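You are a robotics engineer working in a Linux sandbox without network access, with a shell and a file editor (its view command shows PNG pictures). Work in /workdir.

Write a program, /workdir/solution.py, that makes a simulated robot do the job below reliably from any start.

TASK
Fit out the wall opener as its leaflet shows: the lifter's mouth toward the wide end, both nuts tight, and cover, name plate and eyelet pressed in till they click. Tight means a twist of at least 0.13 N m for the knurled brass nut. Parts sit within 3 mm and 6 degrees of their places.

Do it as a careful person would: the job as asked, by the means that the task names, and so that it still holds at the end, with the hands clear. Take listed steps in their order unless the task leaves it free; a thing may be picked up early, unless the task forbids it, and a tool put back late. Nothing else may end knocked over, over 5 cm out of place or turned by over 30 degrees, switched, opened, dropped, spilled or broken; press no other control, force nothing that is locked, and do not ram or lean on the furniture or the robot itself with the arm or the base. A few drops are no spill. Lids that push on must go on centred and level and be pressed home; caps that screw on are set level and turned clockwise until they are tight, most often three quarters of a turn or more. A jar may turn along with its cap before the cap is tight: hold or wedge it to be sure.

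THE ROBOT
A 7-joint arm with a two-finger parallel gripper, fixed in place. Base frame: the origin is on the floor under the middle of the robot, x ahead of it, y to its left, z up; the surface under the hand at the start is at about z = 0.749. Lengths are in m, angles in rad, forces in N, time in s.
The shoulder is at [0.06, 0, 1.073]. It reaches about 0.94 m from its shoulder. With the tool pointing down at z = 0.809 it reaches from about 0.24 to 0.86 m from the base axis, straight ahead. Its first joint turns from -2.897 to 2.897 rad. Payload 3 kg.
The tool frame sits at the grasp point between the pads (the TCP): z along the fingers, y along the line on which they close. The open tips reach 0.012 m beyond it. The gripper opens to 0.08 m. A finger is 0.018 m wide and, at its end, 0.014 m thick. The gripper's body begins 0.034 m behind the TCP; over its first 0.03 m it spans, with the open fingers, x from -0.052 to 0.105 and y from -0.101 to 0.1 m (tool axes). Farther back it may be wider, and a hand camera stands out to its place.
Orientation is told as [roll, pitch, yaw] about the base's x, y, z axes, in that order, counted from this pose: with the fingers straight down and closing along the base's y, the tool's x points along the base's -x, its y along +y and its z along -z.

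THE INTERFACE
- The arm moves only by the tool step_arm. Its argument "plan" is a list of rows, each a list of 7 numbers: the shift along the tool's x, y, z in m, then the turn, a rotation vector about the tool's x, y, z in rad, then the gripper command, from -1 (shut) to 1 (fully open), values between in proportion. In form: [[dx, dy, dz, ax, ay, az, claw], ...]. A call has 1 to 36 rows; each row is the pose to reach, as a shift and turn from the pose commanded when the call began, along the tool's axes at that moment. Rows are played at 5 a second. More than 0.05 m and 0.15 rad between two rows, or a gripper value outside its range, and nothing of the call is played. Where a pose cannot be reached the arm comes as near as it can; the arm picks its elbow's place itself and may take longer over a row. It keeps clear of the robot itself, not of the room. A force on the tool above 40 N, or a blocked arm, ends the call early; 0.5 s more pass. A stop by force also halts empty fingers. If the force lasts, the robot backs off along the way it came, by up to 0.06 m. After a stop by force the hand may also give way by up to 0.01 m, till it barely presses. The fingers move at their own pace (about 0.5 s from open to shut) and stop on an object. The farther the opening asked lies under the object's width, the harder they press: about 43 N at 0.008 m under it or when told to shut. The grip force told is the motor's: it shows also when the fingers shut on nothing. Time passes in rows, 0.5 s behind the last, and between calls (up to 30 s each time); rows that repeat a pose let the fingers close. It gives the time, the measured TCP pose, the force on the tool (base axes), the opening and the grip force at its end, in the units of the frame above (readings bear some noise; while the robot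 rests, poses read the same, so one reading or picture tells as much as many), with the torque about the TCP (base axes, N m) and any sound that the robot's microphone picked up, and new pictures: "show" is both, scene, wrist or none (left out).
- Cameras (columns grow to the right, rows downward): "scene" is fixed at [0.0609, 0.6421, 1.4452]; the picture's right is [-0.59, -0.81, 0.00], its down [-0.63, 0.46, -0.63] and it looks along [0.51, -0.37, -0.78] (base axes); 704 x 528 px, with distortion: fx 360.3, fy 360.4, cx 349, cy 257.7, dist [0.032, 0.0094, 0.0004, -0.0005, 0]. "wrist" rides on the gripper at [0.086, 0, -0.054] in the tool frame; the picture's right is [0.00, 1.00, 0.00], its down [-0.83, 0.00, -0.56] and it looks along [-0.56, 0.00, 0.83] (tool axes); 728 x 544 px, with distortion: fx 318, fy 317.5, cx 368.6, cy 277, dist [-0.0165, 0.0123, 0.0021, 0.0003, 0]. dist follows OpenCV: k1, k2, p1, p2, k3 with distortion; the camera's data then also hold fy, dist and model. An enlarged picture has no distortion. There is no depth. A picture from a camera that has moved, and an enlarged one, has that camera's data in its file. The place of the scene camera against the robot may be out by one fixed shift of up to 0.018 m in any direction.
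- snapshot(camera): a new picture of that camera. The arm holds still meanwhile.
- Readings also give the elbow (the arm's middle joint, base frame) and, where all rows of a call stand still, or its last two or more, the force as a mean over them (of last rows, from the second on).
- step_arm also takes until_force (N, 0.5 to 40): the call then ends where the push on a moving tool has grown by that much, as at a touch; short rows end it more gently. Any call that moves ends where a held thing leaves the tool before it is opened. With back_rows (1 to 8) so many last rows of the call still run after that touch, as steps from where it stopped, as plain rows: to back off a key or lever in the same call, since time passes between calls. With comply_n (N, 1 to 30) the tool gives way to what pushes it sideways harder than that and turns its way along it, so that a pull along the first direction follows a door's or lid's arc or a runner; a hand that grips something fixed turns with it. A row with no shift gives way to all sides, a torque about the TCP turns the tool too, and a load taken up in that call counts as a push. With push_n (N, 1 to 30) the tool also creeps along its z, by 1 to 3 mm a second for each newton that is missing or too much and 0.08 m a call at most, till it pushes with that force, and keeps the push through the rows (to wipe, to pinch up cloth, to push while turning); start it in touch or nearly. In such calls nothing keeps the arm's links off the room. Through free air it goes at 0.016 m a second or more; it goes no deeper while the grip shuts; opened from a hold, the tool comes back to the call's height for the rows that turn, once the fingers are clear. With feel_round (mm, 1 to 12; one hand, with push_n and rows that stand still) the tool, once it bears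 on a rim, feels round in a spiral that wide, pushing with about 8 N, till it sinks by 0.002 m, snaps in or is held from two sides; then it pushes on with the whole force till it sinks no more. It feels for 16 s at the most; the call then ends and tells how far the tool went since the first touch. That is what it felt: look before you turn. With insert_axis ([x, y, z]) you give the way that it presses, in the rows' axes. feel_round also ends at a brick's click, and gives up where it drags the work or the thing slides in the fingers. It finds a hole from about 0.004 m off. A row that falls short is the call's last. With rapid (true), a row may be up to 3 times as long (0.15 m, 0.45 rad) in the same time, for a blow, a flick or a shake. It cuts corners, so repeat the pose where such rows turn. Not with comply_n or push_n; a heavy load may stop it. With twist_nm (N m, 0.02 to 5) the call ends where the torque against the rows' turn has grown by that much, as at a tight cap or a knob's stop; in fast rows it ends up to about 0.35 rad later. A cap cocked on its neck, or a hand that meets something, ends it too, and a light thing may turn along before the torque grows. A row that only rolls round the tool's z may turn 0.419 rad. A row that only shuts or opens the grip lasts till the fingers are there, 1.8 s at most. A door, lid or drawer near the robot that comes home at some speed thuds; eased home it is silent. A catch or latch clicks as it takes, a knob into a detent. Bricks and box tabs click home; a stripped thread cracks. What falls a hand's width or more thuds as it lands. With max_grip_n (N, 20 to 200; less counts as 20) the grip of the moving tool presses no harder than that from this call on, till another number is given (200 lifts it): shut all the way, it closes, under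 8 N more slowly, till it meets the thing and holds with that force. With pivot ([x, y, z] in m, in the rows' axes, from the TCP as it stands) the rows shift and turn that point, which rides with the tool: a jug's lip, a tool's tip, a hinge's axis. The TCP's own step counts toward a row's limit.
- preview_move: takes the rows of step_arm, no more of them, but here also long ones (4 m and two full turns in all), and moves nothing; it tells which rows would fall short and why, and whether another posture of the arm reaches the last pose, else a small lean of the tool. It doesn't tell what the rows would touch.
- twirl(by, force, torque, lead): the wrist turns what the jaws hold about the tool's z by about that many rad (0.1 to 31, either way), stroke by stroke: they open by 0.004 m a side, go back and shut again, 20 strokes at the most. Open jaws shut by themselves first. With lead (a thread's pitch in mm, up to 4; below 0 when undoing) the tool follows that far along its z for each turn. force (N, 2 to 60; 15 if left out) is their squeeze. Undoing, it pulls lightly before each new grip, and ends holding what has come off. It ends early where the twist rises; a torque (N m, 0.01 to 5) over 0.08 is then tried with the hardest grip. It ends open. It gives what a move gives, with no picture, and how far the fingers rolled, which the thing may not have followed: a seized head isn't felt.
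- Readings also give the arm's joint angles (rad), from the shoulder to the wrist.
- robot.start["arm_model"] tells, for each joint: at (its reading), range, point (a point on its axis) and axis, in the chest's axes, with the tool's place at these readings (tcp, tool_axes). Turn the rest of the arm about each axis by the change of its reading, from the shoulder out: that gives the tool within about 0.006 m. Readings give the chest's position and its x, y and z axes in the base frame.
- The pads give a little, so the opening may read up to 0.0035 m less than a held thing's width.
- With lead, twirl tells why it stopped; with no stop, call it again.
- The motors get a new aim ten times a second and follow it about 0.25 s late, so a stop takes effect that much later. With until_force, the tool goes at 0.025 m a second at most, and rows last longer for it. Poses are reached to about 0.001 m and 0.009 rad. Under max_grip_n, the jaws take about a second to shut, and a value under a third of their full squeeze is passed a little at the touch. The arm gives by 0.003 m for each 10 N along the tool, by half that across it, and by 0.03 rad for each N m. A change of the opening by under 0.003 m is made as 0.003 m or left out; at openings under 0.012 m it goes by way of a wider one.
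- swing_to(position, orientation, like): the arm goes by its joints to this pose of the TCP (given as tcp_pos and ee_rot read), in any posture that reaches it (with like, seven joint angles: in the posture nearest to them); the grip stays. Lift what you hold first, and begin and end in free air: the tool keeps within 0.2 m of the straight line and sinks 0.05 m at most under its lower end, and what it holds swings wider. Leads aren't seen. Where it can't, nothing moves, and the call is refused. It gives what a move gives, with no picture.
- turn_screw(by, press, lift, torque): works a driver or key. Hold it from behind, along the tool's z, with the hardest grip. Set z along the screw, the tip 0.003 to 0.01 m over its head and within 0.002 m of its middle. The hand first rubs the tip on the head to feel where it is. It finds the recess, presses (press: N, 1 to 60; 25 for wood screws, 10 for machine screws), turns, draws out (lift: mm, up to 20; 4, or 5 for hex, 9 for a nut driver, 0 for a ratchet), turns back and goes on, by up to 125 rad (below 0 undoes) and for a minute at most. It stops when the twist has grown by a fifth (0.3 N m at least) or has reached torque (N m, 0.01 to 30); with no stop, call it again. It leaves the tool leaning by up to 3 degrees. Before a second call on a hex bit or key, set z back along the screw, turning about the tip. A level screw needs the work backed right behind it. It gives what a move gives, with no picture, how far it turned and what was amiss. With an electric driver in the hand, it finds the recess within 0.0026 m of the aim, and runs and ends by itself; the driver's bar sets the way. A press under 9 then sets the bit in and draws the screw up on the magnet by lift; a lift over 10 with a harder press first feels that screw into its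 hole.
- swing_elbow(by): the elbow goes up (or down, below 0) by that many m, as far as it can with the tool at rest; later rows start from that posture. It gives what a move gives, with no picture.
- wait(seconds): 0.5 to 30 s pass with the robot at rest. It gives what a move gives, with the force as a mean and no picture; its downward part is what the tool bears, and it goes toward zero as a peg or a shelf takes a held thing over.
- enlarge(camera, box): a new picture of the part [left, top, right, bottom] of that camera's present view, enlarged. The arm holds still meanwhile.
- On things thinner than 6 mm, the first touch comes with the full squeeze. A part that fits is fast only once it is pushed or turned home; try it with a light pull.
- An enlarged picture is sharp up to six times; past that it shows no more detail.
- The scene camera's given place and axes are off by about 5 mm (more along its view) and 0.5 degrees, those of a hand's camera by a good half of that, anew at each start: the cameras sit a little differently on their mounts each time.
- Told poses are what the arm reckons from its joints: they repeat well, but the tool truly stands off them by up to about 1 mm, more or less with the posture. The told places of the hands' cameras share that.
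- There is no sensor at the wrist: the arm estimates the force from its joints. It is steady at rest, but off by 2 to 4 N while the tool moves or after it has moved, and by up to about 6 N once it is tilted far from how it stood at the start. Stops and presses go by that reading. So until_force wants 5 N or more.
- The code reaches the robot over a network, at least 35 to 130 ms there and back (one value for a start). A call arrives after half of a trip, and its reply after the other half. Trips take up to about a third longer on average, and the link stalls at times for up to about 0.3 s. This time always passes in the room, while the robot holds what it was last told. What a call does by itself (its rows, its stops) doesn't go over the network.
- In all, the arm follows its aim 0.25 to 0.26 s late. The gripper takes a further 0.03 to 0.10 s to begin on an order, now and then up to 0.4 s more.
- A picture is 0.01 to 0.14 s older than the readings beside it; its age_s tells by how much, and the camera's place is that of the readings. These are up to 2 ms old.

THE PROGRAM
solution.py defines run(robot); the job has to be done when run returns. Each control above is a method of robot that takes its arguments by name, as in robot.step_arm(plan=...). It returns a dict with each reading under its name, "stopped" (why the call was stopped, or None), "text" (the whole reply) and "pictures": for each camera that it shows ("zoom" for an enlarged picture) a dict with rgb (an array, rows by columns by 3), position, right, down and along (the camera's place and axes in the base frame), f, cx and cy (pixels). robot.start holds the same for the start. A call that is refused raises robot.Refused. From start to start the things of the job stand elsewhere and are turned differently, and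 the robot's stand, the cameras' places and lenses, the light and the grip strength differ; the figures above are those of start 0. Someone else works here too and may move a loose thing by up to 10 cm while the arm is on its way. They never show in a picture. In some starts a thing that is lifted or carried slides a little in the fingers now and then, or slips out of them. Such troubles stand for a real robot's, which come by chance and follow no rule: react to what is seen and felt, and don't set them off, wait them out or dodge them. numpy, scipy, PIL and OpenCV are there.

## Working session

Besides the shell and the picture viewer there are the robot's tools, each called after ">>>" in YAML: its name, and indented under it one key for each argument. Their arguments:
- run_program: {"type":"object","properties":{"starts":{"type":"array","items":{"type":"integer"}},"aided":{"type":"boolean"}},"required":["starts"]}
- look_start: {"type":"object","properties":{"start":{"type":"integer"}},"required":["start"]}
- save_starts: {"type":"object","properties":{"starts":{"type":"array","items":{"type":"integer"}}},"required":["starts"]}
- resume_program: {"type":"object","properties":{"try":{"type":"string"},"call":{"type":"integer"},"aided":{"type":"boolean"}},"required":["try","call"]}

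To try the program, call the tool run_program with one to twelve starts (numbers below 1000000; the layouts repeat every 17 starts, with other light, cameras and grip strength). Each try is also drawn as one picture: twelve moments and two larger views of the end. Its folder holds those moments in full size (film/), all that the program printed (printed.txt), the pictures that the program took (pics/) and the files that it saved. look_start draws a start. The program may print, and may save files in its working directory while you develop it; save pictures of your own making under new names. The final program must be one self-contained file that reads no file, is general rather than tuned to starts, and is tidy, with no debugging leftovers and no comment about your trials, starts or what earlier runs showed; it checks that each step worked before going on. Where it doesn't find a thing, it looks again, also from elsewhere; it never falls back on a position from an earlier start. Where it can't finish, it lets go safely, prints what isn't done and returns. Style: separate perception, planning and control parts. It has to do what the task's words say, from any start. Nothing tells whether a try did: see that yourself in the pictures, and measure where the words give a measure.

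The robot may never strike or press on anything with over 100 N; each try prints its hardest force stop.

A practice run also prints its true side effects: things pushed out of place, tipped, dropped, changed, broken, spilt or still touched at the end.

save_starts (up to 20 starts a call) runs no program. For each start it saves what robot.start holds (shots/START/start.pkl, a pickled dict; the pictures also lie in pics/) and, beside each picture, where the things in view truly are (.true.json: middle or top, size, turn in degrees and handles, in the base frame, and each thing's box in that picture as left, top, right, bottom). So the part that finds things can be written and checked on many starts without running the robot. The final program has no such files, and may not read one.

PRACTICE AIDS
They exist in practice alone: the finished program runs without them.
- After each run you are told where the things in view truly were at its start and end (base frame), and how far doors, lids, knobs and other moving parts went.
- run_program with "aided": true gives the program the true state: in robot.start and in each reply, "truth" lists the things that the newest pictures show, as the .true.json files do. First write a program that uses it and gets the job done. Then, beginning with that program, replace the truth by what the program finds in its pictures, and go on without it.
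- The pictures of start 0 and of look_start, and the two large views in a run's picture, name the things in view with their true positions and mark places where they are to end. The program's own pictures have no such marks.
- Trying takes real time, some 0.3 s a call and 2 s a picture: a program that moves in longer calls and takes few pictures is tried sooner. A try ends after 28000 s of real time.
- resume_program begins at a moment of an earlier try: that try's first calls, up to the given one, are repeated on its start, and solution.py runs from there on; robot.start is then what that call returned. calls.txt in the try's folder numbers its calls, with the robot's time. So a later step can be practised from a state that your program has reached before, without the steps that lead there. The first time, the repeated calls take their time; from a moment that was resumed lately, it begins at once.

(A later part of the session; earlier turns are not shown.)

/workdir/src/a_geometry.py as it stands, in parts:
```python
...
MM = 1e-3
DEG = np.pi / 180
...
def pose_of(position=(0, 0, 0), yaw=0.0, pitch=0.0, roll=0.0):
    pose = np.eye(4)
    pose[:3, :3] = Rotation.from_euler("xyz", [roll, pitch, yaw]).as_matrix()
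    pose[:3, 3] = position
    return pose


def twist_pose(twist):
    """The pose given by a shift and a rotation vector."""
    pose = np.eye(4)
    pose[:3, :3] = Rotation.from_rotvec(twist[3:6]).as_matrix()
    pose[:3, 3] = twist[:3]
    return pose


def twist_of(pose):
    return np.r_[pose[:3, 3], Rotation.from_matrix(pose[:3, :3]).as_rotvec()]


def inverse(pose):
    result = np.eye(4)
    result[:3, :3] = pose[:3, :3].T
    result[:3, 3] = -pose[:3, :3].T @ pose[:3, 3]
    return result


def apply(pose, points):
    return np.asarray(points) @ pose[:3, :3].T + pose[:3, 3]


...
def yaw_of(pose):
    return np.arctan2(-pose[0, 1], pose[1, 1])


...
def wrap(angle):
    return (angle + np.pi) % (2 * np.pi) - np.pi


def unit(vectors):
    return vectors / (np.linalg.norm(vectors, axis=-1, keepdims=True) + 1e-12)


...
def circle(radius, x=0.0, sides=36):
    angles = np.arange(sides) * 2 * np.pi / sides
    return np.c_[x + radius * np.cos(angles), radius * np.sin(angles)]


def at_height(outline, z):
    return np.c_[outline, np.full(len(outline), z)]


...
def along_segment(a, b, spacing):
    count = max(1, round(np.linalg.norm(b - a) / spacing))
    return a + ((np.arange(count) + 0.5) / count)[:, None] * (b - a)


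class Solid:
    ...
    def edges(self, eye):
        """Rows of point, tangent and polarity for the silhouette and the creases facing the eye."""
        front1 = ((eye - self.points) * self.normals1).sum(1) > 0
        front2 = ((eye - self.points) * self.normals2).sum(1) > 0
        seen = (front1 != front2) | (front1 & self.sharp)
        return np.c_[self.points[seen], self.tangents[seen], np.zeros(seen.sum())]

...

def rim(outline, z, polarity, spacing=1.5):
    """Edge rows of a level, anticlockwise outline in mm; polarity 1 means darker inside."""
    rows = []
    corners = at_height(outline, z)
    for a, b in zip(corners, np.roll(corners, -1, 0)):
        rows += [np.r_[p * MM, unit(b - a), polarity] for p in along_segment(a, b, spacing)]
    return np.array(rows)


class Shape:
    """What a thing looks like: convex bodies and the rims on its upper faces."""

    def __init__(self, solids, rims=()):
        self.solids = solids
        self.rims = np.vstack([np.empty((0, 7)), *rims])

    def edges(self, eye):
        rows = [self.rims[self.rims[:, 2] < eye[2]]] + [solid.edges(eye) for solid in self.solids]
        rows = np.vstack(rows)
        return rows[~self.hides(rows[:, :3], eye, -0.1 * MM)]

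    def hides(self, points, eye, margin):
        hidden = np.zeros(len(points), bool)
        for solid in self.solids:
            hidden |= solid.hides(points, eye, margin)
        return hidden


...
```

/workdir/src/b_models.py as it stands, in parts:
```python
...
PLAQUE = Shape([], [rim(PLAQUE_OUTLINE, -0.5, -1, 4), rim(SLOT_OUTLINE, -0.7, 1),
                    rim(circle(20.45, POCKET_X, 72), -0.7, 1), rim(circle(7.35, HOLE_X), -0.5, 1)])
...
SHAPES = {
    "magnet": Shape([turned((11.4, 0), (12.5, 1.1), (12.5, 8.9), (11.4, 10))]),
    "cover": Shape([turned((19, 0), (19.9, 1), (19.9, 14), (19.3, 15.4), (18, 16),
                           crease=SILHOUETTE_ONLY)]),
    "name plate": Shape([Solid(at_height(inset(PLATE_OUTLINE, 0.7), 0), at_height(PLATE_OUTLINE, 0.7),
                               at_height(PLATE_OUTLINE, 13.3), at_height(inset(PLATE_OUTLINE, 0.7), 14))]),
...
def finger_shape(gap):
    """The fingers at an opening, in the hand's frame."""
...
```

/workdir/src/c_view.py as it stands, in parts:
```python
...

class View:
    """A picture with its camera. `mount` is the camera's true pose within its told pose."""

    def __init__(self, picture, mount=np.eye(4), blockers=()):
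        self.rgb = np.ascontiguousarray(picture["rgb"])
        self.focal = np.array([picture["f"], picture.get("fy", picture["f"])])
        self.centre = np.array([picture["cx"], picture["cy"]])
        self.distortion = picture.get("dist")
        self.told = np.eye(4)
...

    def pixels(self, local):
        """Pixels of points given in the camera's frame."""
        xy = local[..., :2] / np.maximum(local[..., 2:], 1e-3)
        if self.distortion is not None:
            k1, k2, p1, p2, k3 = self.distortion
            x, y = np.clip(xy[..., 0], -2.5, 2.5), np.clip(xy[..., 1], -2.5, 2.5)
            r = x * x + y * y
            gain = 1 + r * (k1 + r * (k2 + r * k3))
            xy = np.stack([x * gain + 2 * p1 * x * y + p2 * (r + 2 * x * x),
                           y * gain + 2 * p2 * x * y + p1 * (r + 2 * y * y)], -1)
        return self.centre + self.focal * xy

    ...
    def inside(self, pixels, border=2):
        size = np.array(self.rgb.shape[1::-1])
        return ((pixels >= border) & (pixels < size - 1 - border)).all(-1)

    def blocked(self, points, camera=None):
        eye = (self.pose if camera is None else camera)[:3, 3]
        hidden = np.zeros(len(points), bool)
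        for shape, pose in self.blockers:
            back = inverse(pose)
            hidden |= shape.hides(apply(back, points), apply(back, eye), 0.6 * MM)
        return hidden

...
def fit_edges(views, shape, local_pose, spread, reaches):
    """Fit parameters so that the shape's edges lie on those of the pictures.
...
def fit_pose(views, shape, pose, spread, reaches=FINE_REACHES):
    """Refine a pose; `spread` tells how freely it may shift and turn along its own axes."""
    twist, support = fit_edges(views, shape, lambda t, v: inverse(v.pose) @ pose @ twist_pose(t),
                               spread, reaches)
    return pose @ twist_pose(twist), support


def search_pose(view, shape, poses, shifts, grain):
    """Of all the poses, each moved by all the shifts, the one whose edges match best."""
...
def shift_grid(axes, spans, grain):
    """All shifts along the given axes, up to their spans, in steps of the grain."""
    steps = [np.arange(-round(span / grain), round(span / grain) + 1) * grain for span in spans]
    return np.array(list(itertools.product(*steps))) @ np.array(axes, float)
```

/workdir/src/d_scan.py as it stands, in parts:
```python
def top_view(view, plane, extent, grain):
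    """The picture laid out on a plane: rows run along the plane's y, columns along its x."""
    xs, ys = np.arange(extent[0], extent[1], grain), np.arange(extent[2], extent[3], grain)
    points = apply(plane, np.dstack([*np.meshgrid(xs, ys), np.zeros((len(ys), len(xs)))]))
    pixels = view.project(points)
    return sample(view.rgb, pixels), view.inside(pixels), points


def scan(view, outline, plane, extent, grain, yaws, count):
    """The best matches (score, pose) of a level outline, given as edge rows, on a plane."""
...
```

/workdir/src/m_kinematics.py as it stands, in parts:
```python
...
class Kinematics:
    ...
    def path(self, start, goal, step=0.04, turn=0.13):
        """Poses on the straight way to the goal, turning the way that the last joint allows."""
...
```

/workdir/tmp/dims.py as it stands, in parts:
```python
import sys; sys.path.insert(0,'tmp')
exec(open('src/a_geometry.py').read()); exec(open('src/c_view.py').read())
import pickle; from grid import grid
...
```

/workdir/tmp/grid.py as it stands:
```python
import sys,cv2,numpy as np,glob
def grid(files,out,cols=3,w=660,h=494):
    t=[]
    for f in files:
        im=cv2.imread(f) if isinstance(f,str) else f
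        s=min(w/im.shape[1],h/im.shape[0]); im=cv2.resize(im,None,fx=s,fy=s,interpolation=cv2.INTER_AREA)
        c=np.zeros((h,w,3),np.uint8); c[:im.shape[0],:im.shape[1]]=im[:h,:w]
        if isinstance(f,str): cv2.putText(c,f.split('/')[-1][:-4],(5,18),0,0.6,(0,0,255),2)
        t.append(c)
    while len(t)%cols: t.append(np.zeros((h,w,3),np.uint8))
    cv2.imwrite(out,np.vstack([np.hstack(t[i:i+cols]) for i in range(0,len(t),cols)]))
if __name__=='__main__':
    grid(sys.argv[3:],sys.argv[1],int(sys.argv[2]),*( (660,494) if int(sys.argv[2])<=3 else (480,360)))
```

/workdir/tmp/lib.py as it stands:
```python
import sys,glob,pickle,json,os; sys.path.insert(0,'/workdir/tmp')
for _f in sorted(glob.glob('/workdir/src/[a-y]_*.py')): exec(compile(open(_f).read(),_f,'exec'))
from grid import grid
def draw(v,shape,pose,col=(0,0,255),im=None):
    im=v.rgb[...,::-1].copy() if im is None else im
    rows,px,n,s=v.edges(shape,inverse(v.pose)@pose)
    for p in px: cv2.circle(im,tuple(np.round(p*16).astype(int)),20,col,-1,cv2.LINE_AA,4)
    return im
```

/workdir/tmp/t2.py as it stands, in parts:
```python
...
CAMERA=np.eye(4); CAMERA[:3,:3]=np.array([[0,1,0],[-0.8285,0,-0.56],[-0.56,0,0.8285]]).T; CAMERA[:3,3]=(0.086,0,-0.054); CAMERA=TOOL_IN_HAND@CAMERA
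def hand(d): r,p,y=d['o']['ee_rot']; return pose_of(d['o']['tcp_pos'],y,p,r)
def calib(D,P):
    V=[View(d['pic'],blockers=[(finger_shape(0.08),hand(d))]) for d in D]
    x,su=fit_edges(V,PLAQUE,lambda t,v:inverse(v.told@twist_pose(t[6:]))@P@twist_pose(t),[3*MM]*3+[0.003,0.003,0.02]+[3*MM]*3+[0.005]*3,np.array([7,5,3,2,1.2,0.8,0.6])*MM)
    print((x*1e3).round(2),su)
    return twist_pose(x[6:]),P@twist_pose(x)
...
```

```bash
cd /workdir; cat > tmp/t3.py <<'E'
from t2 import *
out=[]
for r,P in(('007_start0',(0.53,0.46)),('007_start8',(0.63,0.56)),('005_start1',(0.53,0.41))):
    D=pickle.load(open(f'runs/{r}/data.pkl','rb'))
    C=[d for d in D if d['tag'] in('cal','plq')]
    m,P=calib(C,pose_of((*P,0.7688),-np.pi/2)); print(P[:3,3])
    print((np.mean([twist_of(inverse(hand(d)@CAMERA)@View(d['pic']).told) for d in C],0)*1e3).round(2))
    C=[d for d in C if d['o']['finger_gap']>0.079]
    ims=[]
    for d in C:
        v=View(d['pic'],m); H=v.told@inverse(CAMERA)
        pl=H@np.array([[0,0,1,-0.009],[1,0,0,0],[0,1,0,0],[0,0,0,1]])
        im,_,pts=top_view(v,pl,(-0.07,0.07,-0.02,0.03),0.1*MM); ims.append(im)
    im=np.mean(ims,0); g=im.mean(2)
    ys=np.arange(-70,70,0.1)[:g.shape[1]]; zs=np.arange(-20,30,0.1)[:g.shape[0]]
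    def pk(p,x,lo,hi):
        d=np.abs(np.gradient(p)); k=(x>lo)&(x<hi); w=np.maximum(d[k]-0.5*d[k].max(),0); return round((w*x[k]).sum()/w.sum(),2)
    for z in(-7,-2,3):
        p=g[np.abs(zs-z)<1].mean(0); print('z',z,[pk(p,ys,s*c-1.5,s*c+1.5) for s in(-1,1) for c in(49.2,54)])
    for y in(-51.7,-45,45,51.7):
        p=g[:,np.abs(ys-y)<1].mean(1); print('y',y,pk(p,zs,-12,-7.5),pk(p,zs,3.5,8))
    out.append(im[::-1,:,::-1].astype(np.uint8))
cv2.imwrite('tmp/a.png',np.vstack(out))
E
python3 tmp/t3.py
```

```text
[-0.69 -0.    0.25 -1.61 -2.08 -1.4  -2.6  -1.85  2.53  1.19  0.24  0.19] 0.9590075512405609
[0.52999684 0.46069088 0.76904644]
[-0.25  0.09 -0.23 -3.39  0.99 -0.39]
z -7 [np.float64(-49.08), np.float64(-54.0), np.float64(49.13), np.float64(53.91)]
z -2 [np.float64(-49.1), np.float64(-53.98), np.float64(49.16), np.float64(53.96)]
z 3 [np.float64(-49.08), np.float64(-54.05), np.float64(49.17), np.float64(54.0)]
y -51.7 -9.85 5.93
y -45 -9.61 7.83
y 45 -9.62 7.76
y 51.7 -10.14 5.99
[ 0.01 -0.96  0.57  0.55 -2.55 -1.04 -1.72 -0.34  0.81  0.37  6.85  0.98] 0.9584086799276673
[0.62904125 0.5599944  0.76936831]
[ 0.16 -0.2  -0.49 -2.56  0.43 -0.4 ]
z -7 [np.float64(-49.01), np.float64(-54.02), np.float64(49.2), np.float64(54.04)]
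z -2 [np.float64(-49.01), np.float64(-54.01), np.float64(49.23), np.float64(54.09)]
z 3 [np.float64(-49.01), np.float64(-54.0), np.float64(49.25), np.float64(54.15)]
y -51.7 -9.95 5.72
y -45 -9.52 7.8
y 45 -9.47 7.83
y 51.7 -9.59 6.04
[ 0.92  0.03 -0.57 -1.79 -1.85  0.02 -2.94 -1.36  0.73 -1.22 -0.8   2.91] 0.8842205777035091
[0.53003366 0.40908026 0.76823465]
[-0.06 -0.23 -0.45 -2.87  0.31 -0.15]
z -7 [np.float64(-49.27), np.float64(-54.21), np.float64(49.33), np.float64(54.13)]
z -2 [np.float64(-49.25), np.float64(-54.22), np.float64(49.36), np.float64(54.18)]
z 3 [np.float64(-49.21), np.float64(-54.22), np.float64(49.38), np.float64(54.22)]
y -51.7 -10.14 5.45
y -45 -9.94 7.79
y 45 -10.17 7.61
y 51.7 -10.2 6.6
```

View /workdir/tmp/a.png

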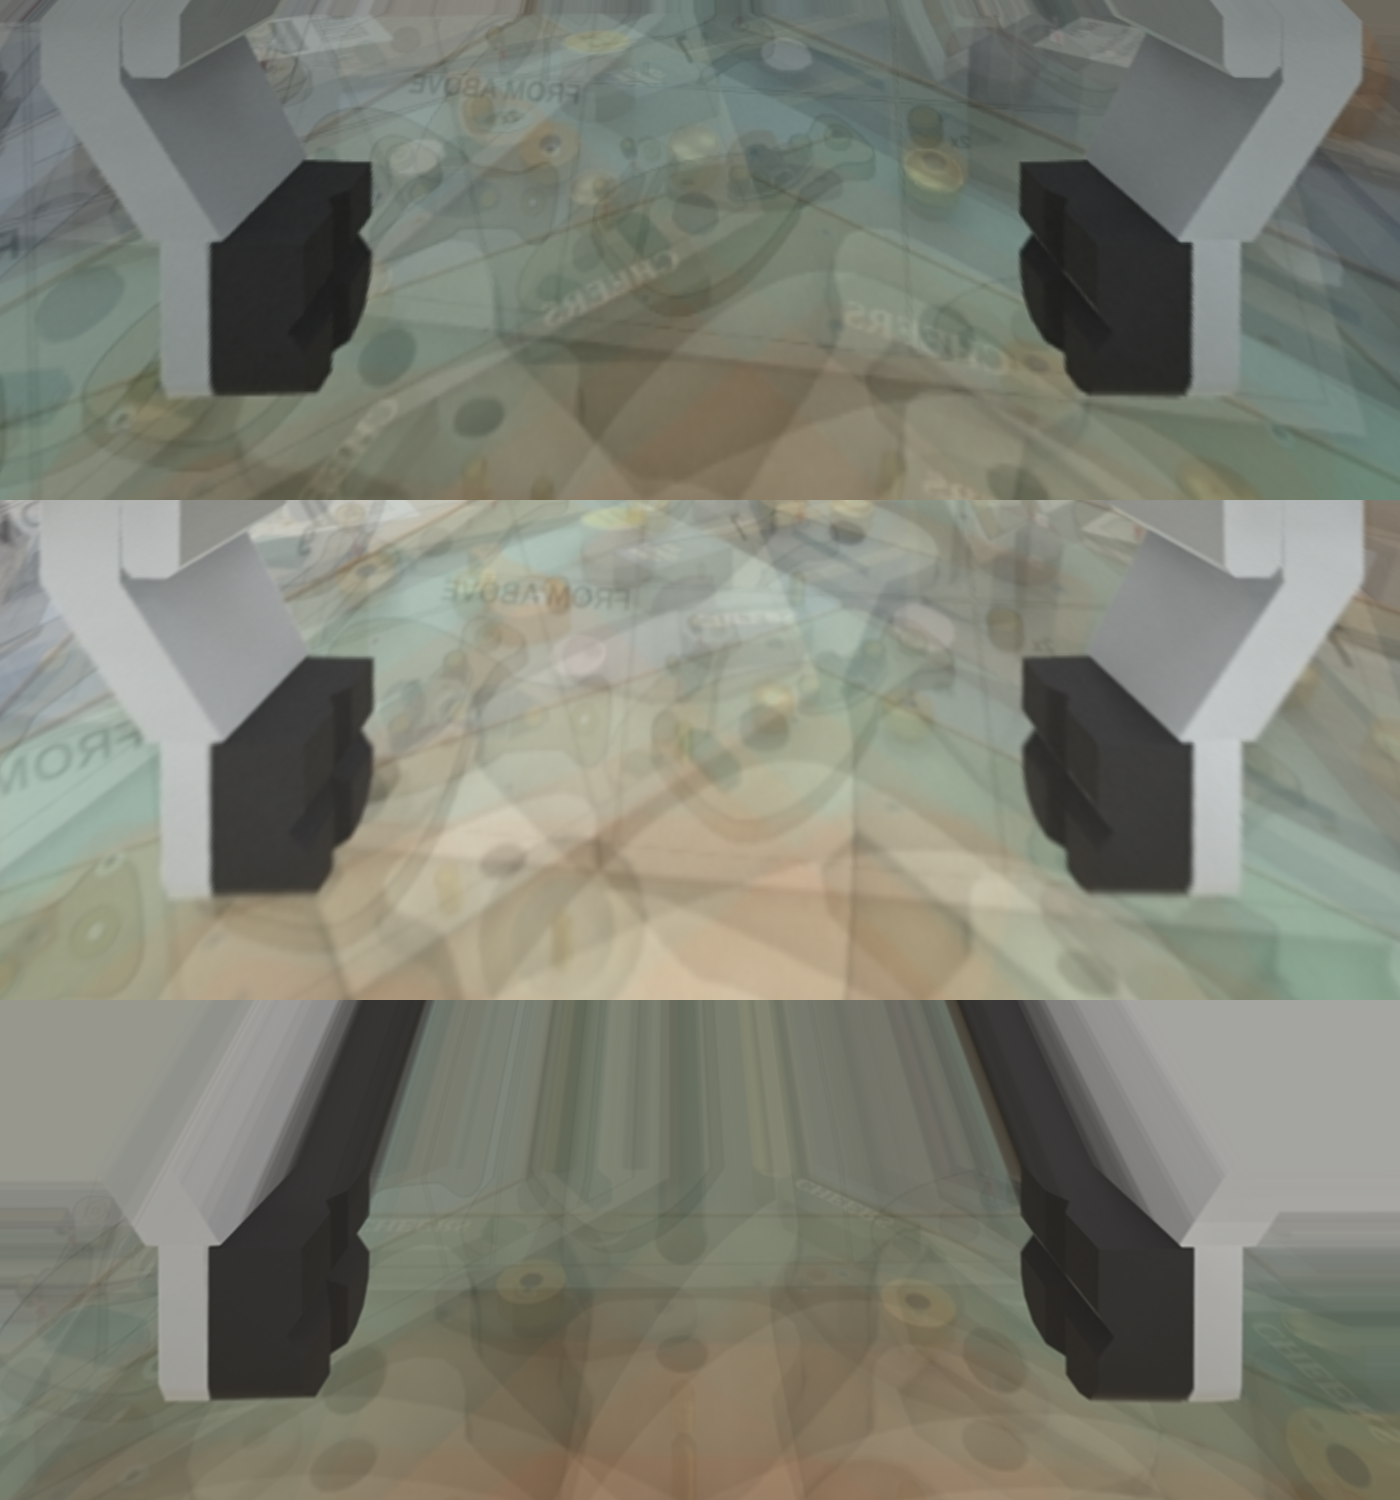

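```bash
cd /workdir; sed -i 's/H=v.told@inverse(CAMERA)$/H=hand(d)/' tmp/t3.py; python3 tmp/t3.py | grep -v '^z' ; python3 - <<'E'
import sys; sys.path.insert(0,'tmp')
from lib import *
np.set_printoptions(suppress=True,linewidth=150)
for k in (0,1,2,3,8,12):
    s=pickle.load(open(f'shots/{k}/start.pkl','rb')); r,p,y=s['ee_rot']; H=pose_of(s['tcp_pos'],y,p,r)
    w=s['pictures']['wrist']; C=inverse(H)@View(w).told
    print(k,(C[:3,3]*1e3).round(2),C[:3,2].round(4),w['f'],w['rgb'].shape,w['along'],w['position'], s['pictures']['scene']['position'])
print(s['arm_model']['range'])
import json
for k in range(17):
    f=sorted(glob.glob(f'shots/{k}/pics/*scene*.true.json'))[0]
    T=json.load(open(f))['things']
    s=pickle.load(open(f'shots/{k}/start.pkl','rb'))
    P=scan(View(s['pictures']['scene']),PLAQUE.rims,pose_of((0,0,0.768)),(0,1.0,0,0.95),3*MM,np.arange(0,360,4)*DEG,1)[0][1]
    print(k,' '.join('%s(%d,%d%s)'%(t['name'].split()[-1][:3],*(apply(inverse(P),t['centre'])[:2]*1e3),',%d'%(wrap(t['yaw']*DEG-yaw_of(P))/DEG) if t['name'].split()[-1] in('plate','lifter') else '') for t in T if t['name'].split()[-1] in('magnet','cover','plate','eyelet','lifter','nut')))
E
```

```text
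[-0.69 -0.    0.25 -1.61 -2.08 -1.4  -2.6  -1.85  2.53  1.19  0.24  0.19] 0.9590075512405609
[0.52999684 0.46069088 0.76904644]
[-0.25  0.09 -0.23 -3.39  0.99 -0.39]
y -51.7 -8.78 6.59
y -45 -8.68 6.35
y 45 -8.85 7.66
y 51.7 -9.81 6.08
[ 0.01 -0.96  0.57  0.55 -2.55 -1.04 -1.72 -0.34  0.81  0.37  6.85  0.98] 0.9584086799276673
[0.62904125 0.5599944  0.76936831]
[ 0.16 -0.2  -0.49 -2.56  0.43 -0.4 ]
y -51.7 -9.71 6.81
y -45 -9.68 7.74
y 45 -9.34 7.84
y 51.7 -9.34 6.29
[ 0.92  0.03 -0.57 -1.79 -1.85  0.02 -2.94 -1.36  0.73 -1.22 -0.8   2.91] 0.8842205777035091
[0.53003366 0.40908026 0.76823465]
[-0.06 -0.23 -0.45 -2.87  0.31 -0.15]
y -51.7 -9.81 5.99
y -45 -9.61 7.7
y 45 -9.92 7.64
y 51.7 -9.89 5.64
0 [-86.     0.91  54.2 ] [ 0.56   -0.0008 -0.8285] 318.0 (544, 728, 3) [ 0.56    0.0008 -0.8285] [0.3089 0.0419 1.1193] [0.0609 0.6421 1.4452]
1 [-85.6   -0.47  54.3 ] [ 0.5607  0.0002 -0.828 ] 318.0 (544, 728, 3) [ 0.5607 -0.0009 -0.828 ] [0.2764 0.4265 1.1118] [0.0601 0.4895 1.2861]
2 [-86.31   0.5   54.33] [ 0.5628  0.0002 -0.8266] 318.0 (544, 728, 3) [ 0.5611  0.0002 -0.8277] [0.3885 0.0999 1.0803] [0.064  0.645  1.4464]
3 [-86.1   -0.33  54.3 ] [ 0.5622 -0.0009 -0.827 ] 318.0 (544, 728, 3) [ 0.5622  0.0002 -0.827 ] [0.0911 0.4837 1.1121] [0.4003 0.6396 1.4431]
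8 [-86.7  -0.6  54.5] [ 0.562   0.0007 -0.8272] 318.0 (544, 728, 3) [ 0.562   0.0006 -0.8272] [0.287  0.309  1.0957] [0.2304 0.6421 1.2848]
12 [-85.6  -0.8  54.2] [ 0.5621 -0.     -0.8271] 318.0 (544, 728, 3) [ 0.5621 -0.     -0.8271] [0.3953 0.0613 1.0536] [0.2243 0.6371 1.2853]
[[-2.86234, 2.86234], [-1.72788, 1.72788], [-2.86234, 2.86234], [0.10472, 3.03687], [-2.86234, 2.86234], [-0.57596, 3.12414], [-3.64774, 2.07694]]
0 mag(47,-241) lif(-221,-187,-61) cov(141,-237) pla(-24,-124,63) eye(-52,-180) nut(93,-168) nut(3,-181)
1 mag(-221,0) lif(-55,-193,-174) cov(205,-244) pla(53,-240,-44) eye(67,-177) nut(144,-262) nut(192,-165)
2 mag(141,-163) lif(-131,-165,178) cov(152,-229) pla(29,-220,-115) eye(-39,-210) nut(2,-158) nut(-45,-113)
3 mag(181,-141) lif(-215,-176,-31) cov(-7,-151) pla(98,-189,-80) eye(-127,-162) nut(-124,-211) nut(125,-251)
4 mag(109,-219) lif(-173,-196,-45) cov(50,-168) pla(-12,-256,-90) eye(-199,-61) nut(-55,-182) nut(159,-161)
5 mag(89,-234) lif(-24,-232,22) cov(147,-232) pla(-128,-180,32) eye(33,-150) nut(86,-173) nut(129,-146)
6 mag(173,-159) lif(-75,-224,73) cov(8,-170) pla(78,-259,23) eye(-174,-214) nut(76,-152) nut(136,-240)
7 mag(-157,-223) lif(-70,-228,-71) cov(164,-153) pla(26,-231,-1) eye(-13,-127) nut(95,-202) nut(186,-228)
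8 mag(104,-182) lif(7,-179,0) cov(165,-231) pla(170,-143,-53) eye(-127,-216) nut(-173,-173) nut(92,-254)
9 mag(-175,-207) lif(-50,-207,55) cov(151,-165) pla(115,-234,45) eye(-133,-279) nut(64,-172) nut(206,-220)
10 mag(189,-243) lif(-189,-139,-47) cov(119,-174) pla(-77,-189,-23) eye(25,-199) nut(-11,-135) nut(192,-137)
11 mag(170,-158) lif(-177,-199,-87) cov(90,-247) pla(8,-184,-137) eye(-204,-61) nut(94,-185) nut(-118,-162)
12 mag(81,-220) lif(-124,-163,89) cov(100,-147) pla(-202,-173,68) eye(-210,-62) nut(27,-121) nut(21,-166)
13 mag(73,-188) lif(-199,-97,90) cov(159,-232) pla(0,-214,124) eye(-70,-148) nut(-62,-231) nut(0,-275)
14 mag(46,-202) lif(-109,-236,158) cov(202,-115) pla(-15,-149,-40) eye(177,-246) nut(-119,-159) nut(117,-220)
15 mag(-191,-3) lif(-178,-226,137) cov(159,-182) pla(10,-213,-11) eye(-92,-145) nut(61,-185) nut(-43,-219)
16 mag(-74,-126) lif(-133,-205,-144) cov(116,-239) pla(-12,-180,-129) eye(-181,-123) nut(-187,-55) nut(151,-154)
```

```bash
cd /workdir; cat > tmp/t4.py <<'E'
from t2 import *
np.set_printoptions(suppress=True,linewidth=150)
for r in('007_start0','009_start0','011_start0'):
    D=pickle.load(open(f'runs/{r}/data.pkl','rb'))
    T=np.array([twist_of(inverse(CAMERA)@inverse(hand(d))@View(d['pic']).told) for d in D])*1e3
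    print(r,T.mean(0).round(2),T.std(0).round(2))
    for d,t in list(zip(D,T))[:7]: print('  ',d['tag'],t.round(2),d['pic']['position'],d['pic']['along'],d['o']['tcp_pos'],d['pic'].get('age_s'))
E
python3 tmp/t4.py
```

```text
007_start0 [ 0.11  0.27 -0.18 -2.28  1.05 -0.64] [0.71 0.61 0.24 2.07 1.01 0.78]
   over [ 0.93  0.42 -0.3  -0.33  0.15 -1.87] [0.3661 0.4538 1.0967] [ 0.1421  0.0073 -0.9898] [0.4195, 0.4548, 1.0102] 0.089
   over [ 0.93  0.18 -0.03 -0.24  0.36 -1.4 ] [0.3483 0.3426 1.0369] [ 0.1419  0.0075 -0.9898] [0.4019, 0.3436, 0.9507] 0.101
   over [ 0.87  0.31 -0.22 -1.31  0.34 -1.51] [0.3701 0.5839 1.0364] [ 0.1431  0.0051 -0.9897] [0.4236, 0.5848, 0.95] 0.081
   cal [ 0.88  0.28 -0.17 -0.72  0.85 -0.29] [0.4095 0.4764 0.9588] [ 0.5557 -0.074  -0.8281] [0.4945, 0.4642, 0.9045] 0.087
   cal [ 0.34  0.97 -0.32 -1.55  1.31  0.23] [0.5117 0.4232 0.9935] [ 0.1085  0.158  -0.9814] [0.5446, 0.4698, 0.9096] 0.092
   cal [-0.78  0.18  0.17 -5.32  1.57  0.71] [0.6094 0.353  0.9587] [-0.317   0.463  -0.8278] [0.5608, 0.4234, 0.9044] 0.088
   cal [-0.87 -0.73 -0.33 -5.42 -0.38 -1.48] [0.593  0.4606 0.9906] [-0.2481 -0.0052 -0.9687] [0.5299, 0.4583, 0.9103] 0.082
009_start0 [ 0.16  0.6   0.11 -1.8   1.59  0.17] [0.55 0.24 0.14 1.04 1.01 1.04]
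   green name plate pre [-0.36  0.76  0.15 -1.5   3.05  0.53] [0.372  0.3925 0.8336] [ 0.2336  0.5103 -0.8276] [0.4076, 0.47, 0.7793] 0.1
   green name plate held [-0.18  0.88  0.23 -1.44  3.14  0.6 ] [0.372  0.393  0.8833] [ 0.2335  0.5103 -0.8277] [0.4077, 0.4703, 0.829] 0.101
   plate over [ 0.84  0.36  0.   -0.44  0.06 -1.17] [0.4346 0.352  0.8442] [ 0.5604  0.0006 -0.8283] [0.5203, 0.3511, 0.79] 0.1
   plate in [ 0.85  0.25 -0.12 -0.84  1.28 -0.81] [0.4349 0.352  0.8912] [ 0.5582  0.0013 -0.8297] [0.5206, 0.3513, 0.8367] 0.088
   brass hanging eyelet pre [ 0.44  0.36  0.09 -1.32  2.9  -0.77] [0.2723 0.4801 0.834 ] [ 0.54    0.1671 -0.825 ] [0.3546, 0.5048, 0.7803] 0.088
   brass hanging eyelet held [ 0.69  0.38  0.22 -1.75  0.24 -0.11] [0.2729 0.48   0.8846] [ 0.5402  0.1674 -0.8247] [0.3551, 0.5047, 0.831] 0.099
   eyelet over [ 0.78  0.52  0.29 -0.72  0.29 -1.67] [0.4486 0.5523 0.8466] [ 0.531   0.1692 -0.8304] [0.5301, 0.5771, 0.7922] 0.082
011_start0 [-0.61  0.27 -0.15 -4.27  1.17  2.67] [0.22 0.13 0.18 0.53 0.93 1.08]
   nut on [-0.86  0.27 -0.27 -4.12  1.81  1.94] [0.5737 0.3864 0.8484] [-0.2883  0.486  -0.825 ] [0.5293, 0.4601, 0.7942] 0.098
   nut on [-0.92  0.27 -0.27 -4.39  1.1   1.87] [0.574  0.3864 0.8467] [-0.2882  0.4863 -0.8249] [0.5296, 0.4601, 0.7925] 0.102
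   nut on [-0.62  0.52 -0.18 -3.67  0.22  2.2 ] [0.5736 0.3861 0.8451] [-0.2832  0.4838 -0.8282] [0.5299, 0.4596, 0.7904] 0.108
   nut on [-0.85  0.4  -0.24 -4.18  0.13  3.22] [0.5736 0.3861 0.8449] [-0.2823  0.4857 -0.8273] [0.5297, 0.4597, 0.7903] 0.089
   nut on [-0.7   0.06  0.04 -4.31  2.65  2.27] [0.5747 0.3861 0.8434] [-0.2894  0.4837 -0.8261] [0.5305, 0.4598, 0.7894] 0.083
   nut on [-0.35  0.35 -0.21 -3.48  1.4   3.64] [0.5741 0.3861 0.8445] [-0.2908  0.4839 -0.8254] [0.5299, 0.4598, 0.7903] 0.094
   nut on [-0.51  0.21 -0.22 -3.76  1.1   3.48] [0.5742 0.3863 0.8441] [-0.2894  0.4831 -0.8264] [0.5298, 0.4599, 0.7898] 0.092
```

```bash
cd /workdir; cat > tmp/t4.py <<'E'
from t2 import *
np.set_printoptions(suppress=True,linewidth=150)
for r in('007_start0','007_start8'):
    D=pickle.load(open(f'runs/{r}/data.pkl','rb'))
    A=[];b=[]
    for d in D:
        H=hand(d); C=View(d['pic']).told
        # C.pos = H.pos + R c + w
        A.append(np.c_[H[:3,:3],np.eye(3)]); b.append(C[:3,3]-H[:3,3])
    x=np.linalg.lstsq(np.vstack(A),np.concatenate(b),rcond=None)[0]; print(r,(x*1e3).round(2),((np.vstack(A)@x-np.concatenate(b))*1e3).std().round(2))
    for d in D:
        H=hand(d); C=View(d['pic']).told; H2=C@inverse(CAMERA)
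        print('  ',d['tag'],np.round(d['o']['ee_rot'],2),((H2[:3,3]-H[:3,3])*1e3).round(2),(Rotation.from_matrix(H2[:3,:3]@H[:3,:3].T).as_rotvec()*1e3).round(1))
E
python3 tmp/t4.py
```

```text
007_start0 [-86.24  -0.02  54.02   0.48   0.91   0.22] 0.13
   over [0.   0.45 0.03] [0.37 1.03 0.38] [-0.1 -0.3  1.9]
   over [0.   0.45 0.03] [0.16 1.03 0.07] [ 0.2 -0.2  1.4]
   over [0.   0.45 0.03] [0.36 0.97 0.33] [ 0.2 -1.3  1.5]
   cal [-0.    0.   -0.13] [0.3  0.94 0.36] [ 0.4 -0.8  0.7]
   cal [0.   0.4  0.96] [0.21 1.09 0.59] [2.  0.2 0. ]
   cal [0.   0.   2.16] [0.25 0.81 0.41] [3.5 4.4 0.3]
   cal [ 0.    0.35 -3.12] [0.33 0.86 0.49] [0.6 5.4 1.3]
   cal [-0.    0.2  -2.42] [0.43 0.95 0.69] [-2.8  4.2  0.3]
   cal [0.   0.4  2.37] [0.22 0.96 0.46] [2.2 4.6 1.4]
   cal [0.   0.   0.77] [0.28 0.82 0.54] [1.8 0.5 1.4]
   fing [0.   0.   0.77] [0.27 0.83 0.54] [1.9 0.7 1.4]
   fing [0.   0.   0.77] [0.26 0.83 0.55] [2.1 0.8 1.4]
007_start8 [-86.15  -0.05  53.72  -0.39  -0.72   0.55] 0.17
   over [ 0.    0.39 -0.04] [-0.6  -0.79  0.22] [-0.3 -1.7 -0.1]
   over [ 0.    0.45 -0.03] [-0.75 -0.75  0.27] [-0.5 -2.8  1.1]
   over [ 0.    0.03 -0.03] [-0.24 -0.72  0.18] [ 0.2 -2.8 -0.2]
   cal [ 0.    0.   -0.15] [-0.64 -0.92  0.61] [-1.8 -1.9  0. ]
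   cal [0.   0.4  0.96] [-0.46 -0.47  0.4 ] [ 1.4 -0.5 -0.2]
   cal [-0.   -0.    2.15] [-0.23 -0.83  0.49] [0.4 2.4 0.6]
   cal [ 0.    0.35 -3.13] [-0.35 -0.72  0.64] [-0.4  3.3  0.8]
   cal [ 0.    0.2  -2.43] [-0.19 -0.76  0.41] [-0.7  2.4  0.5]
   cal [-0.    0.4   2.35] [-0.67 -0.68  0.42] [2.2 3.3 0.2]
   cal [0.   0.   0.75] [-0.36 -0.76  0.77] [ 2.6 -1.9  1.7]
   fing [0.   0.   0.75] [-0.36 -0.75  0.78] [ 2.7 -1.9  1.8]
   fing [ 0.   -0.    0.75] [-0.37 -0.73  0.69] [ 1.4 -0.6 -1. ]
```

```bash
cd /workdir; cat > tmp/t4.py <<'E'
from t2 import *
np.set_printoptions(suppress=True,linewidth=150)
for r,P0 in(('007_start0',(0.53,0.46)),('007_start8',(0.63,0.56)),('005_start1',(0.53,0.41))):
  D=pickle.load(open(f'runs/{r}/data.pkl','rb')); D=[d for d in D if d['tag'] in('cal','plq','over')]
  for mode in('told','hand'):
    P=pose_of((*P0,0.7688),-np.pi/2)
    V=[View(d['pic'],blockers=[(finger_shape(0.08),hand(d))]) for d in D]
    if mode=='hand':
        for v,d in zip(V,D): v.told=v.pose=hand(d)@CAMERA
    x,su=fit_edges(V,PLAQUE,lambda t,v:inverse(v.told@twist_pose(t[6:]))@P@twist_pose(t),[3*MM]*3+[0.003,0.003,0.02]+[3*MM]*3+[0.005]*3,np.array([7,5,3,2,1.2,0.8,0.6])*MM)
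    m,P=twist_pose(x[6:]),P@twist_pose(x)
    R=[]
    for v in V:
        v.pose=v.told@m
        t,s=fit_edges([v],PLAQUE,lambda t,v:inverse(v.pose@twist_pose(t))@P,[0,0,0,0.005,0.005,0.005],np.array([1.2,0.8,0.6,0.6])*MM); R.append(t[3:]*1e3)
    z=[]
    for v,d in zip(V,D):
        H=hand(d) if mode=='hand' else v.told@inverse(CAMERA)
    print(r,mode,(x*1e3).round(2),round(su,3),'rot noise',np.std(R,0).round(2),P[:3,3].round(4))
E
python3 tmp/t4.py
```

```text
007_start0 told [-0.67 -0.07  0.45 -0.67 -1.92 -0.28 -2.87 -2.35  2.29 -1.36  1.42 -0.75] 0.935 rot noise [0.55 0.44 0.55] [0.5299 0.4607 0.7692]
007_start0 hand [ 0.31 -0.02  0.17  1.74 -2.35  0.39 -2.77 -2.09  2.25 -2.38  1.34 -2.15] 0.933 rot noise [0.36 0.48 0.84] [0.53   0.4597 0.769 ]
007_start8 told [ 0.04 -1.03  0.65  1.09 -2.25  0.24 -1.88 -0.53  0.73 -0.58  7.63 -0.36] 0.941 rot noise [0.41 0.59 0.69] [0.629  0.56   0.7695]
007_start8 hand [-0.83 -0.6   0.68  1.52 -1.75  1.72 -1.89  0.09  0.4  -0.63  7.92 -2.25] 0.928 rot noise [0.62 0.56 0.7 ] [0.6294 0.5608 0.7695]
005_start1 told [ 0.92  0.03 -0.57 -1.79 -1.85  0.02 -2.94 -1.36  0.73 -1.22 -0.8   2.91] 0.884 rot noise [0.59 0.44 0.43] [0.53   0.4091 0.7682]
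005_start1 hand [ 0.32 -0.34 -0.48 -0.38 -1.24  0.52 -2.84 -0.88  0.26 -1.98 -0.88  2.  ] 0.857 rot noise [0.6  0.5  0.74] [0.5297 0.4097 0.7683]
```

```bash
cd /workdir; cat > tmp/t4.py <<'E'
from t2 import *
np.set_printoptions(suppress=True,linewidth=150)
for r,P0 in(('007_start0',(0.53,0.46)),('007_start8',(0.63,0.56)),('005_start1',(0.53,0.41))):
    D=pickle.load(open(f'runs/{r}/data.pkl','rb')); D=[d for d in D if d['tag'] in('cal','plq','over')]
    P=pose_of((*P0,0.7688),-np.pi/2)
    V=[View(d['pic'],blockers=[(finger_shape(0.08),hand(d))]) for d in D]
    for v,d in zip(V,D): v.told=v.pose=hand(d)@CAMERA
    x,su=fit_edges(V,PLAQUE,lambda t,v:inverse(v.told@twist_pose(t[6:]))@P@twist_pose(t),[3*MM]*3+[0.001,0.001,0.02]+[3*MM]*3+[0.005]*3,np.array([7,5,3,2,1.2,0.8,0.6])*MM)
    m=twist_pose(x[6:]); ims=[]
    for v,d in zip(V,D):
        if d['o']['finger_gap']<0.079 or 'dist' not in d['pic'] or d['pic']['f']>400: continue
        v.pose=CAMERA@m
        im,_,pts=top_view(v,np.array([[0,0,1,-0.009],[1,0,0,0],[0,1,0,0],[0,0,0,1]]),(-0.07,0.07,-0.02,0.03),0.1*MM); ims.append(im)
    if not ims: continue
    g=np.mean(ims,0).mean(2)
    ys=np.arange(-70,70,0.1)[:g.shape[1]]; zs=np.arange(-20,30,0.1)[:g.shape[0]]
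    def pk(p,x,lo,hi):
        d=np.abs(np.gradient(p)); k=(x>lo)&(x<hi); w=np.maximum(d[k]-0.5*d[k].max(),0); return round(float((w*x[k]).sum()/w.sum()),2)
    p=g[np.abs(zs+2)<5].mean(0); print(r,len(ims),[pk(p,ys,s*c-1.5,s*c+1.5) for s in(-1,1) for c in(49.2,54)],[pk(g[:,np.abs(ys-y)<2].mean(1),zs,-12,-7.5) for y in(-45,45)])
    for y in (-47,-44,-41,41,44,47): print('  ',y,pk(g[:,np.abs(ys-y)<.2].mean(1),zs,4,16),end='')
    print([pk(g[:,np.abs(np.abs(ys)-35)<1.5].mean(1),zs,11,17)])
E
python3 tmp/t4.py
```

```text
007_start0 10 [-49.12, -54.03, 49.33, 54.17] [-9.23, -9.45]
   -47 7.04   -44 10.01   -41 13.05   41 12.18   44 9.58   47 6.89[14.06]
007_start8 10 [-48.8, -53.76, 49.21, 54.09] [-8.57, -8.83]
   -47 7.21   -44 10.31   -41 13.41   41 12.97   44 10.14   47 7.28[14.96]
```

```bash
cd /workdir; python3 - <<'E'
import re
s=open('src/c_view.py').read()
old=s[s.index('class View:'):s.index('    def pixels(self')]
new='''def told_pose(picture):
    """The camera's pose as the robot tells it, with z along its view."""
    pose = np.eye(4)
    axes = np.c_[picture["right"], picture["down"], picture["along"]]
    pose[:3, :3], pose[:3, 3] = Rotation.from_matrix(axes).as_matrix(), picture["position"]
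    return pose


class View:
    """A picture with its camera's pose, and the (shape, pose) pairs known to stand in the way."""

    def __init__(self, picture, pose, blockers=()):
        self.rgb = np.ascontiguousarray(picture["rgb"])
        self.focal = np.array([picture["f"], picture.get("fy", picture["f"])])
        self.centre = np.array([picture["cx"], picture["cy"]])
        self.distortion = picture.get("dist")
        self.pose = pose
        self.blockers = list(blockers)
        self.smooth = cv2.GaussianBlur(self.rgb.astype(np.float32), (0, 0), 0.8)

'''
s=s.replace(old,new)
s=s.replace('''    def blocked(self, points, camera=None):
        eye = (self.pose if camera is None else camera)[:3, 3]
''','''    def blocked(self, points):
        eye = self.pose[:3, 3]
''')
open('src/c_view.py','w').write(s)
s=open('src/a_geometry.py').read()
old=s[s.index('def rim('):s.index('class Shape')]
new='''def line(corners, z, polarity, spacing=1.5):
    """Edge rows of a level line through corners in mm; polarity 1 means darker on its left."""
    rows = []
    corners = at_height(np.array(corners, float), z)
    for a, b in zip(corners, corners[1:]):
        rows += [np.r_[p * MM, unit(b - a), polarity] for p in along_segment(a, b, spacing)]
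    return np.array(rows)


def rim(outline, z, polarity, spacing=1.5):
    """Edge rows of a closed, anticlockwise outline; polarity 1 means darker inside."""
    return line(np.vstack([outline, outline[:1]]), z, polarity, spacing)


'''
s=s.replace(old,new); open('src/a_geometry.py','w').write(s)
s=open('src/b_models.py').read()
s+='''

# The edges on the open fingers' faces toward the camera, in the plane of those faces.
FINGER_FACES = pose_of((-9 * MM, 0, 0), -90 * DEG, 0, 90 * DEG)
FINGER_MARKS = Shape([], [line([(side * x, y) for x, y in corners], 0, side * polarity, 0.7)
                          for side in (-1, 1)
                          for corners, polarity in (([(41, -9.2), (48.3, -9.2)], 1),
                                                    ([(49.15, -8), (49.15, 4.5)], 1),
                                                    ([(54, -8), (54, 4.5)], 0))])
'''
open('src/b_models.py','w').write(s)
E
cat > tmp/t5.py <<'E'
from lib import *
np.set_printoptions(suppress=True,linewidth=150)
def hand(d): r,p,y=d['o']['ee_rot']; return pose_of(d['o']['tcp_pos'],y,p,r)
def mount_from(pic,H):
    m=inverse(H)@told_pose(pic); v=View(pic,m)
    t,s=fit_edges([v],FINGER_MARKS,lambda t,v:inverse(m@twist_pose(t))@FINGER_FACES,[4*MM]*3+[0]*3,np.array([6,4,2,1,0.6,0.4])*MM)
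    return m@twist_pose(t),s
if __name__=='__main__':
  for k in range(17):
    s=pickle.load(open(f'shots/{k}/start.pkl','rb')); H=hand(dict(o=s))
    m,su=mount_from(s['pictures']['wrist'],H); print(k,(m[:3,3]*1e3).round(2),round(su,2))
  s=pickle.load(open(f'shots/0/start.pkl','rb')); m,_=mount_from(s['pictures']['wrist'],hand(dict(o=s)))
  names={'pot magnet':'magnet','walnut magnet cover':'cover','green name plate':'name plate','brass hanging eyelet':'eyelet','hooded iron lifter':'lifter','knurled brass nut':'nut'}
  for r in('008_start0','009_start0'):
    for d in pickle.load(open(f'runs/{r}/data.pkl','rb')):
        if d['tag'].endswith(' pre'):
            n=d['tag'][:-4]; t=[t for t in s['truth'] if t['name']==n][-1] if 'truth' in s else [t for t in json.load(open(glob.glob('shots/0/pics/*scene.true.json')[0]))['things'] if t['name']==n][-1]
            H=hand(d); v=View(d['pic'],H@m,[(finger_shape(d['o']['finger_gap']),H)])
            O=pose_of((*t['centre'][:2],0.74),t['yaw']*DEG)
            F,su=fit_pose([v],SHAPES[names[n]],O,[3*MM]*3+[0,0,0.03],np.array([3,2,1.2,.8,.5,.4])*MM)
            print(n,(apply(inverse(H),F[:3,3])*1e3-apply(inverse(H),O[:3,3])*1e3).round(2),round(su,2))
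E
python3 tmp/t5.py
```

```text
0 [-89.98  -0.23  54.05] 0.77
1 [-86.38  -3.18  53.55] 0.91
2 [-85.63   2.9   57.97] 0.92
3 [-86.88  -2.43  54.65] 0.74
4 [-89.98  -0.21  60.77] 0.78
5 [-90.21   0.52  56.71] 0.87
6 [-88.46  -1.26  58.73] 0.87
7 [-84.24  -0.56  55.84] 0.89
8 [-86.01  -1.2   53.37] 0.88
9 [-88.15   1.59  57.58] 0.79
10 [-86.79  -0.22  55.78] 0.73
11 [-85.02  -1.29  52.91] 0.78
12 [-86.98  -1.24  56.95] 0.74
13 [-89.92  -0.3   58.94] 0.7
14 [-87.74   0.69  55.19] 0.66
15 [-80.86   1.07  53.26] 0.63
16 [-86.06   2.76  56.89] 0.87
pot magnet [-3.33  2.17  2.87] 0.93
walnut magnet cover [-3.    2.55  1.84] 0.9
green name plate [-3.29  1.74  3.47] 0.7
brass hanging eyelet [-3.11  2.36  3.46] 0.98
hooded iron lifter [-3.7   2.22  3.71] 0.88
knurled brass nut [-3.93  1.66  3.77] 0.85
```

```bash
cd /workdir; python3 - <<'E'
s=open('src/a_geometry.py').read()
old=s[s.index('def line('):s.index('class Shape')]
new='''def line(corners, polarity, spacing=1.5):
    """Edge rows of a line through corners in mm; polarity 1 means darker on its left."""
    corners = np.array(corners, float)
    return np.array([np.r_[point * MM, unit(b - a), polarity] for a, b in zip(corners, corners[1:])
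                     for point in along_segment(a, b, spacing)])


def rim(outline, z, polarity, spacing=1.5):
    """Edge rows of a level, anticlockwise outline; polarity 1 means darker inside."""
    return line(at_height(np.vstack([outline, outline[:1]]), z), polarity, spacing)


'''
s=s.replace(old,new); open('src/a_geometry.py','w').write(s)
s=open('src/b_models.py').read()
s=s[:s.index("# The edges on the open fingers")]+'''# The edges of the fully open fingers that the hand camera sees, in the hand's frame.
FINGER_MARKS = Shape([], [
    line(np.array(corners) * [1, side, 1], -side * polarity, 0.7) for side in (-1, 1)
    for corners, polarity in (([(-9, 41, -9.2), (-9, 48.3, -9.2)], 1),
                              ([(-9, 49.15, -8), (-9, 49.15, 4.5)], 1),
                              ([(-9, 54, -8), (-9, 54, 4.5)], 0),
                              ([(-7, 48.5, 5.5), (7, 48.5, 5.5)], 1),
                              ([(9, 47.5, 5.5), (9, 41, 5.5)], 1))])
'''
open('src/b_models.py','w').write(s)
s=open('tmp/t5.py').read()
s=s.replace('''    t,s=fit_edges([v],FINGER_MARKS,lambda t,v:inverse(m@twist_pose(t))@FINGER_FACES,[4*MM]*3+[0]*3,np.array([6,4,2,1,0.6,0.4])*MM)
    return m@twist_pose(t),s''','''    F,sc=search_pose(v,FINGER_MARKS,[np.eye(4)],shift_grid(np.eye(3),[7*MM]*3,0.7*MM),0.7*MM)
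    F,s=fit_pose([v],FINGER_MARKS,F,[2*MM]*3+[0]*3)
    return inverse(F)@m,s''')
open('tmp/t5.py','w').write(s)
E
python3 tmp/t5.py
```

```text
0 [-86.26  -2.52  51.13] 1.0
1 [-86.34  -3.14  53.41] 0.93
2 [-85.63   2.86  58.36] 0.91
3 [-83.22   0.03  51.82] 0.99
4 [-86.3   -2.59  57.82] 0.99
5 [-90.28   0.48  57.51] 0.73
6 [-88.48  -1.3   59.06] 0.9
7 [-84.26  -0.54  55.91] 0.86
8 [-85.97  -1.13  53.31] 0.91
9 [-84.49   3.86  54.71] 0.99
10 [-83.22   2.18  52.74] 0.99
11 [-81.45   1.18  50.03] 0.99
12 [-83.37   1.21  53.84] 0.99
13 [-85.75   2.35  55.55] 0.68
14 [-84.21  -1.76  52.43] 0.83
15 [-85.63  -2.13  57.75] 0.89
16 [-86.1    2.78  57.54] 0.73
pot magnet [ 0.35 -0.13 -0.  ] 0.93
walnut magnet cover [ 0.69  0.26 -1.05] 0.91
green name plate [ 0.41 -0.54  0.58] 0.7
brass hanging eyelet [0.58 0.07 0.58] 0.98
hooded iron lifter [ 0.01 -0.07  0.81] 0.88
knurled brass nut [-0.32 -0.64  0.96] 0.89
```

```bash
cd /workdir; cat > tmp/t6.py <<'E'
from t5 import *
out=[]
for k in (2,5,6,7,13,14,15,16):
    s=pickle.load(open(f'shots/{k}/start.pkl','rb')); H=hand(dict(o=s))
    m,su=mount_from(s['pictures']['wrist'],H); v=View(s['pictures']['wrist'],m)
    im=cv2.resize(v.rgb[...,::-1],None,fx=2,fy=2,interpolation=cv2.INTER_CUBIC)
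    for p in v.edges(FINGER_MARKS,inverse(m))[1]: cv2.circle(im,tuple(np.round((p*2+0.5)*16).astype(int)),12,(0,0,255),-1,cv2.LINE_AA,4)
    out.append(im[640:940,330:1130])
cv2.imwrite('tmp/a.png',np.vstack([np.hstack(out[i:i+2]) for i in(0,2,4,6)]))
E
python3 tmp/t6.py
```

```text
(no output)
```

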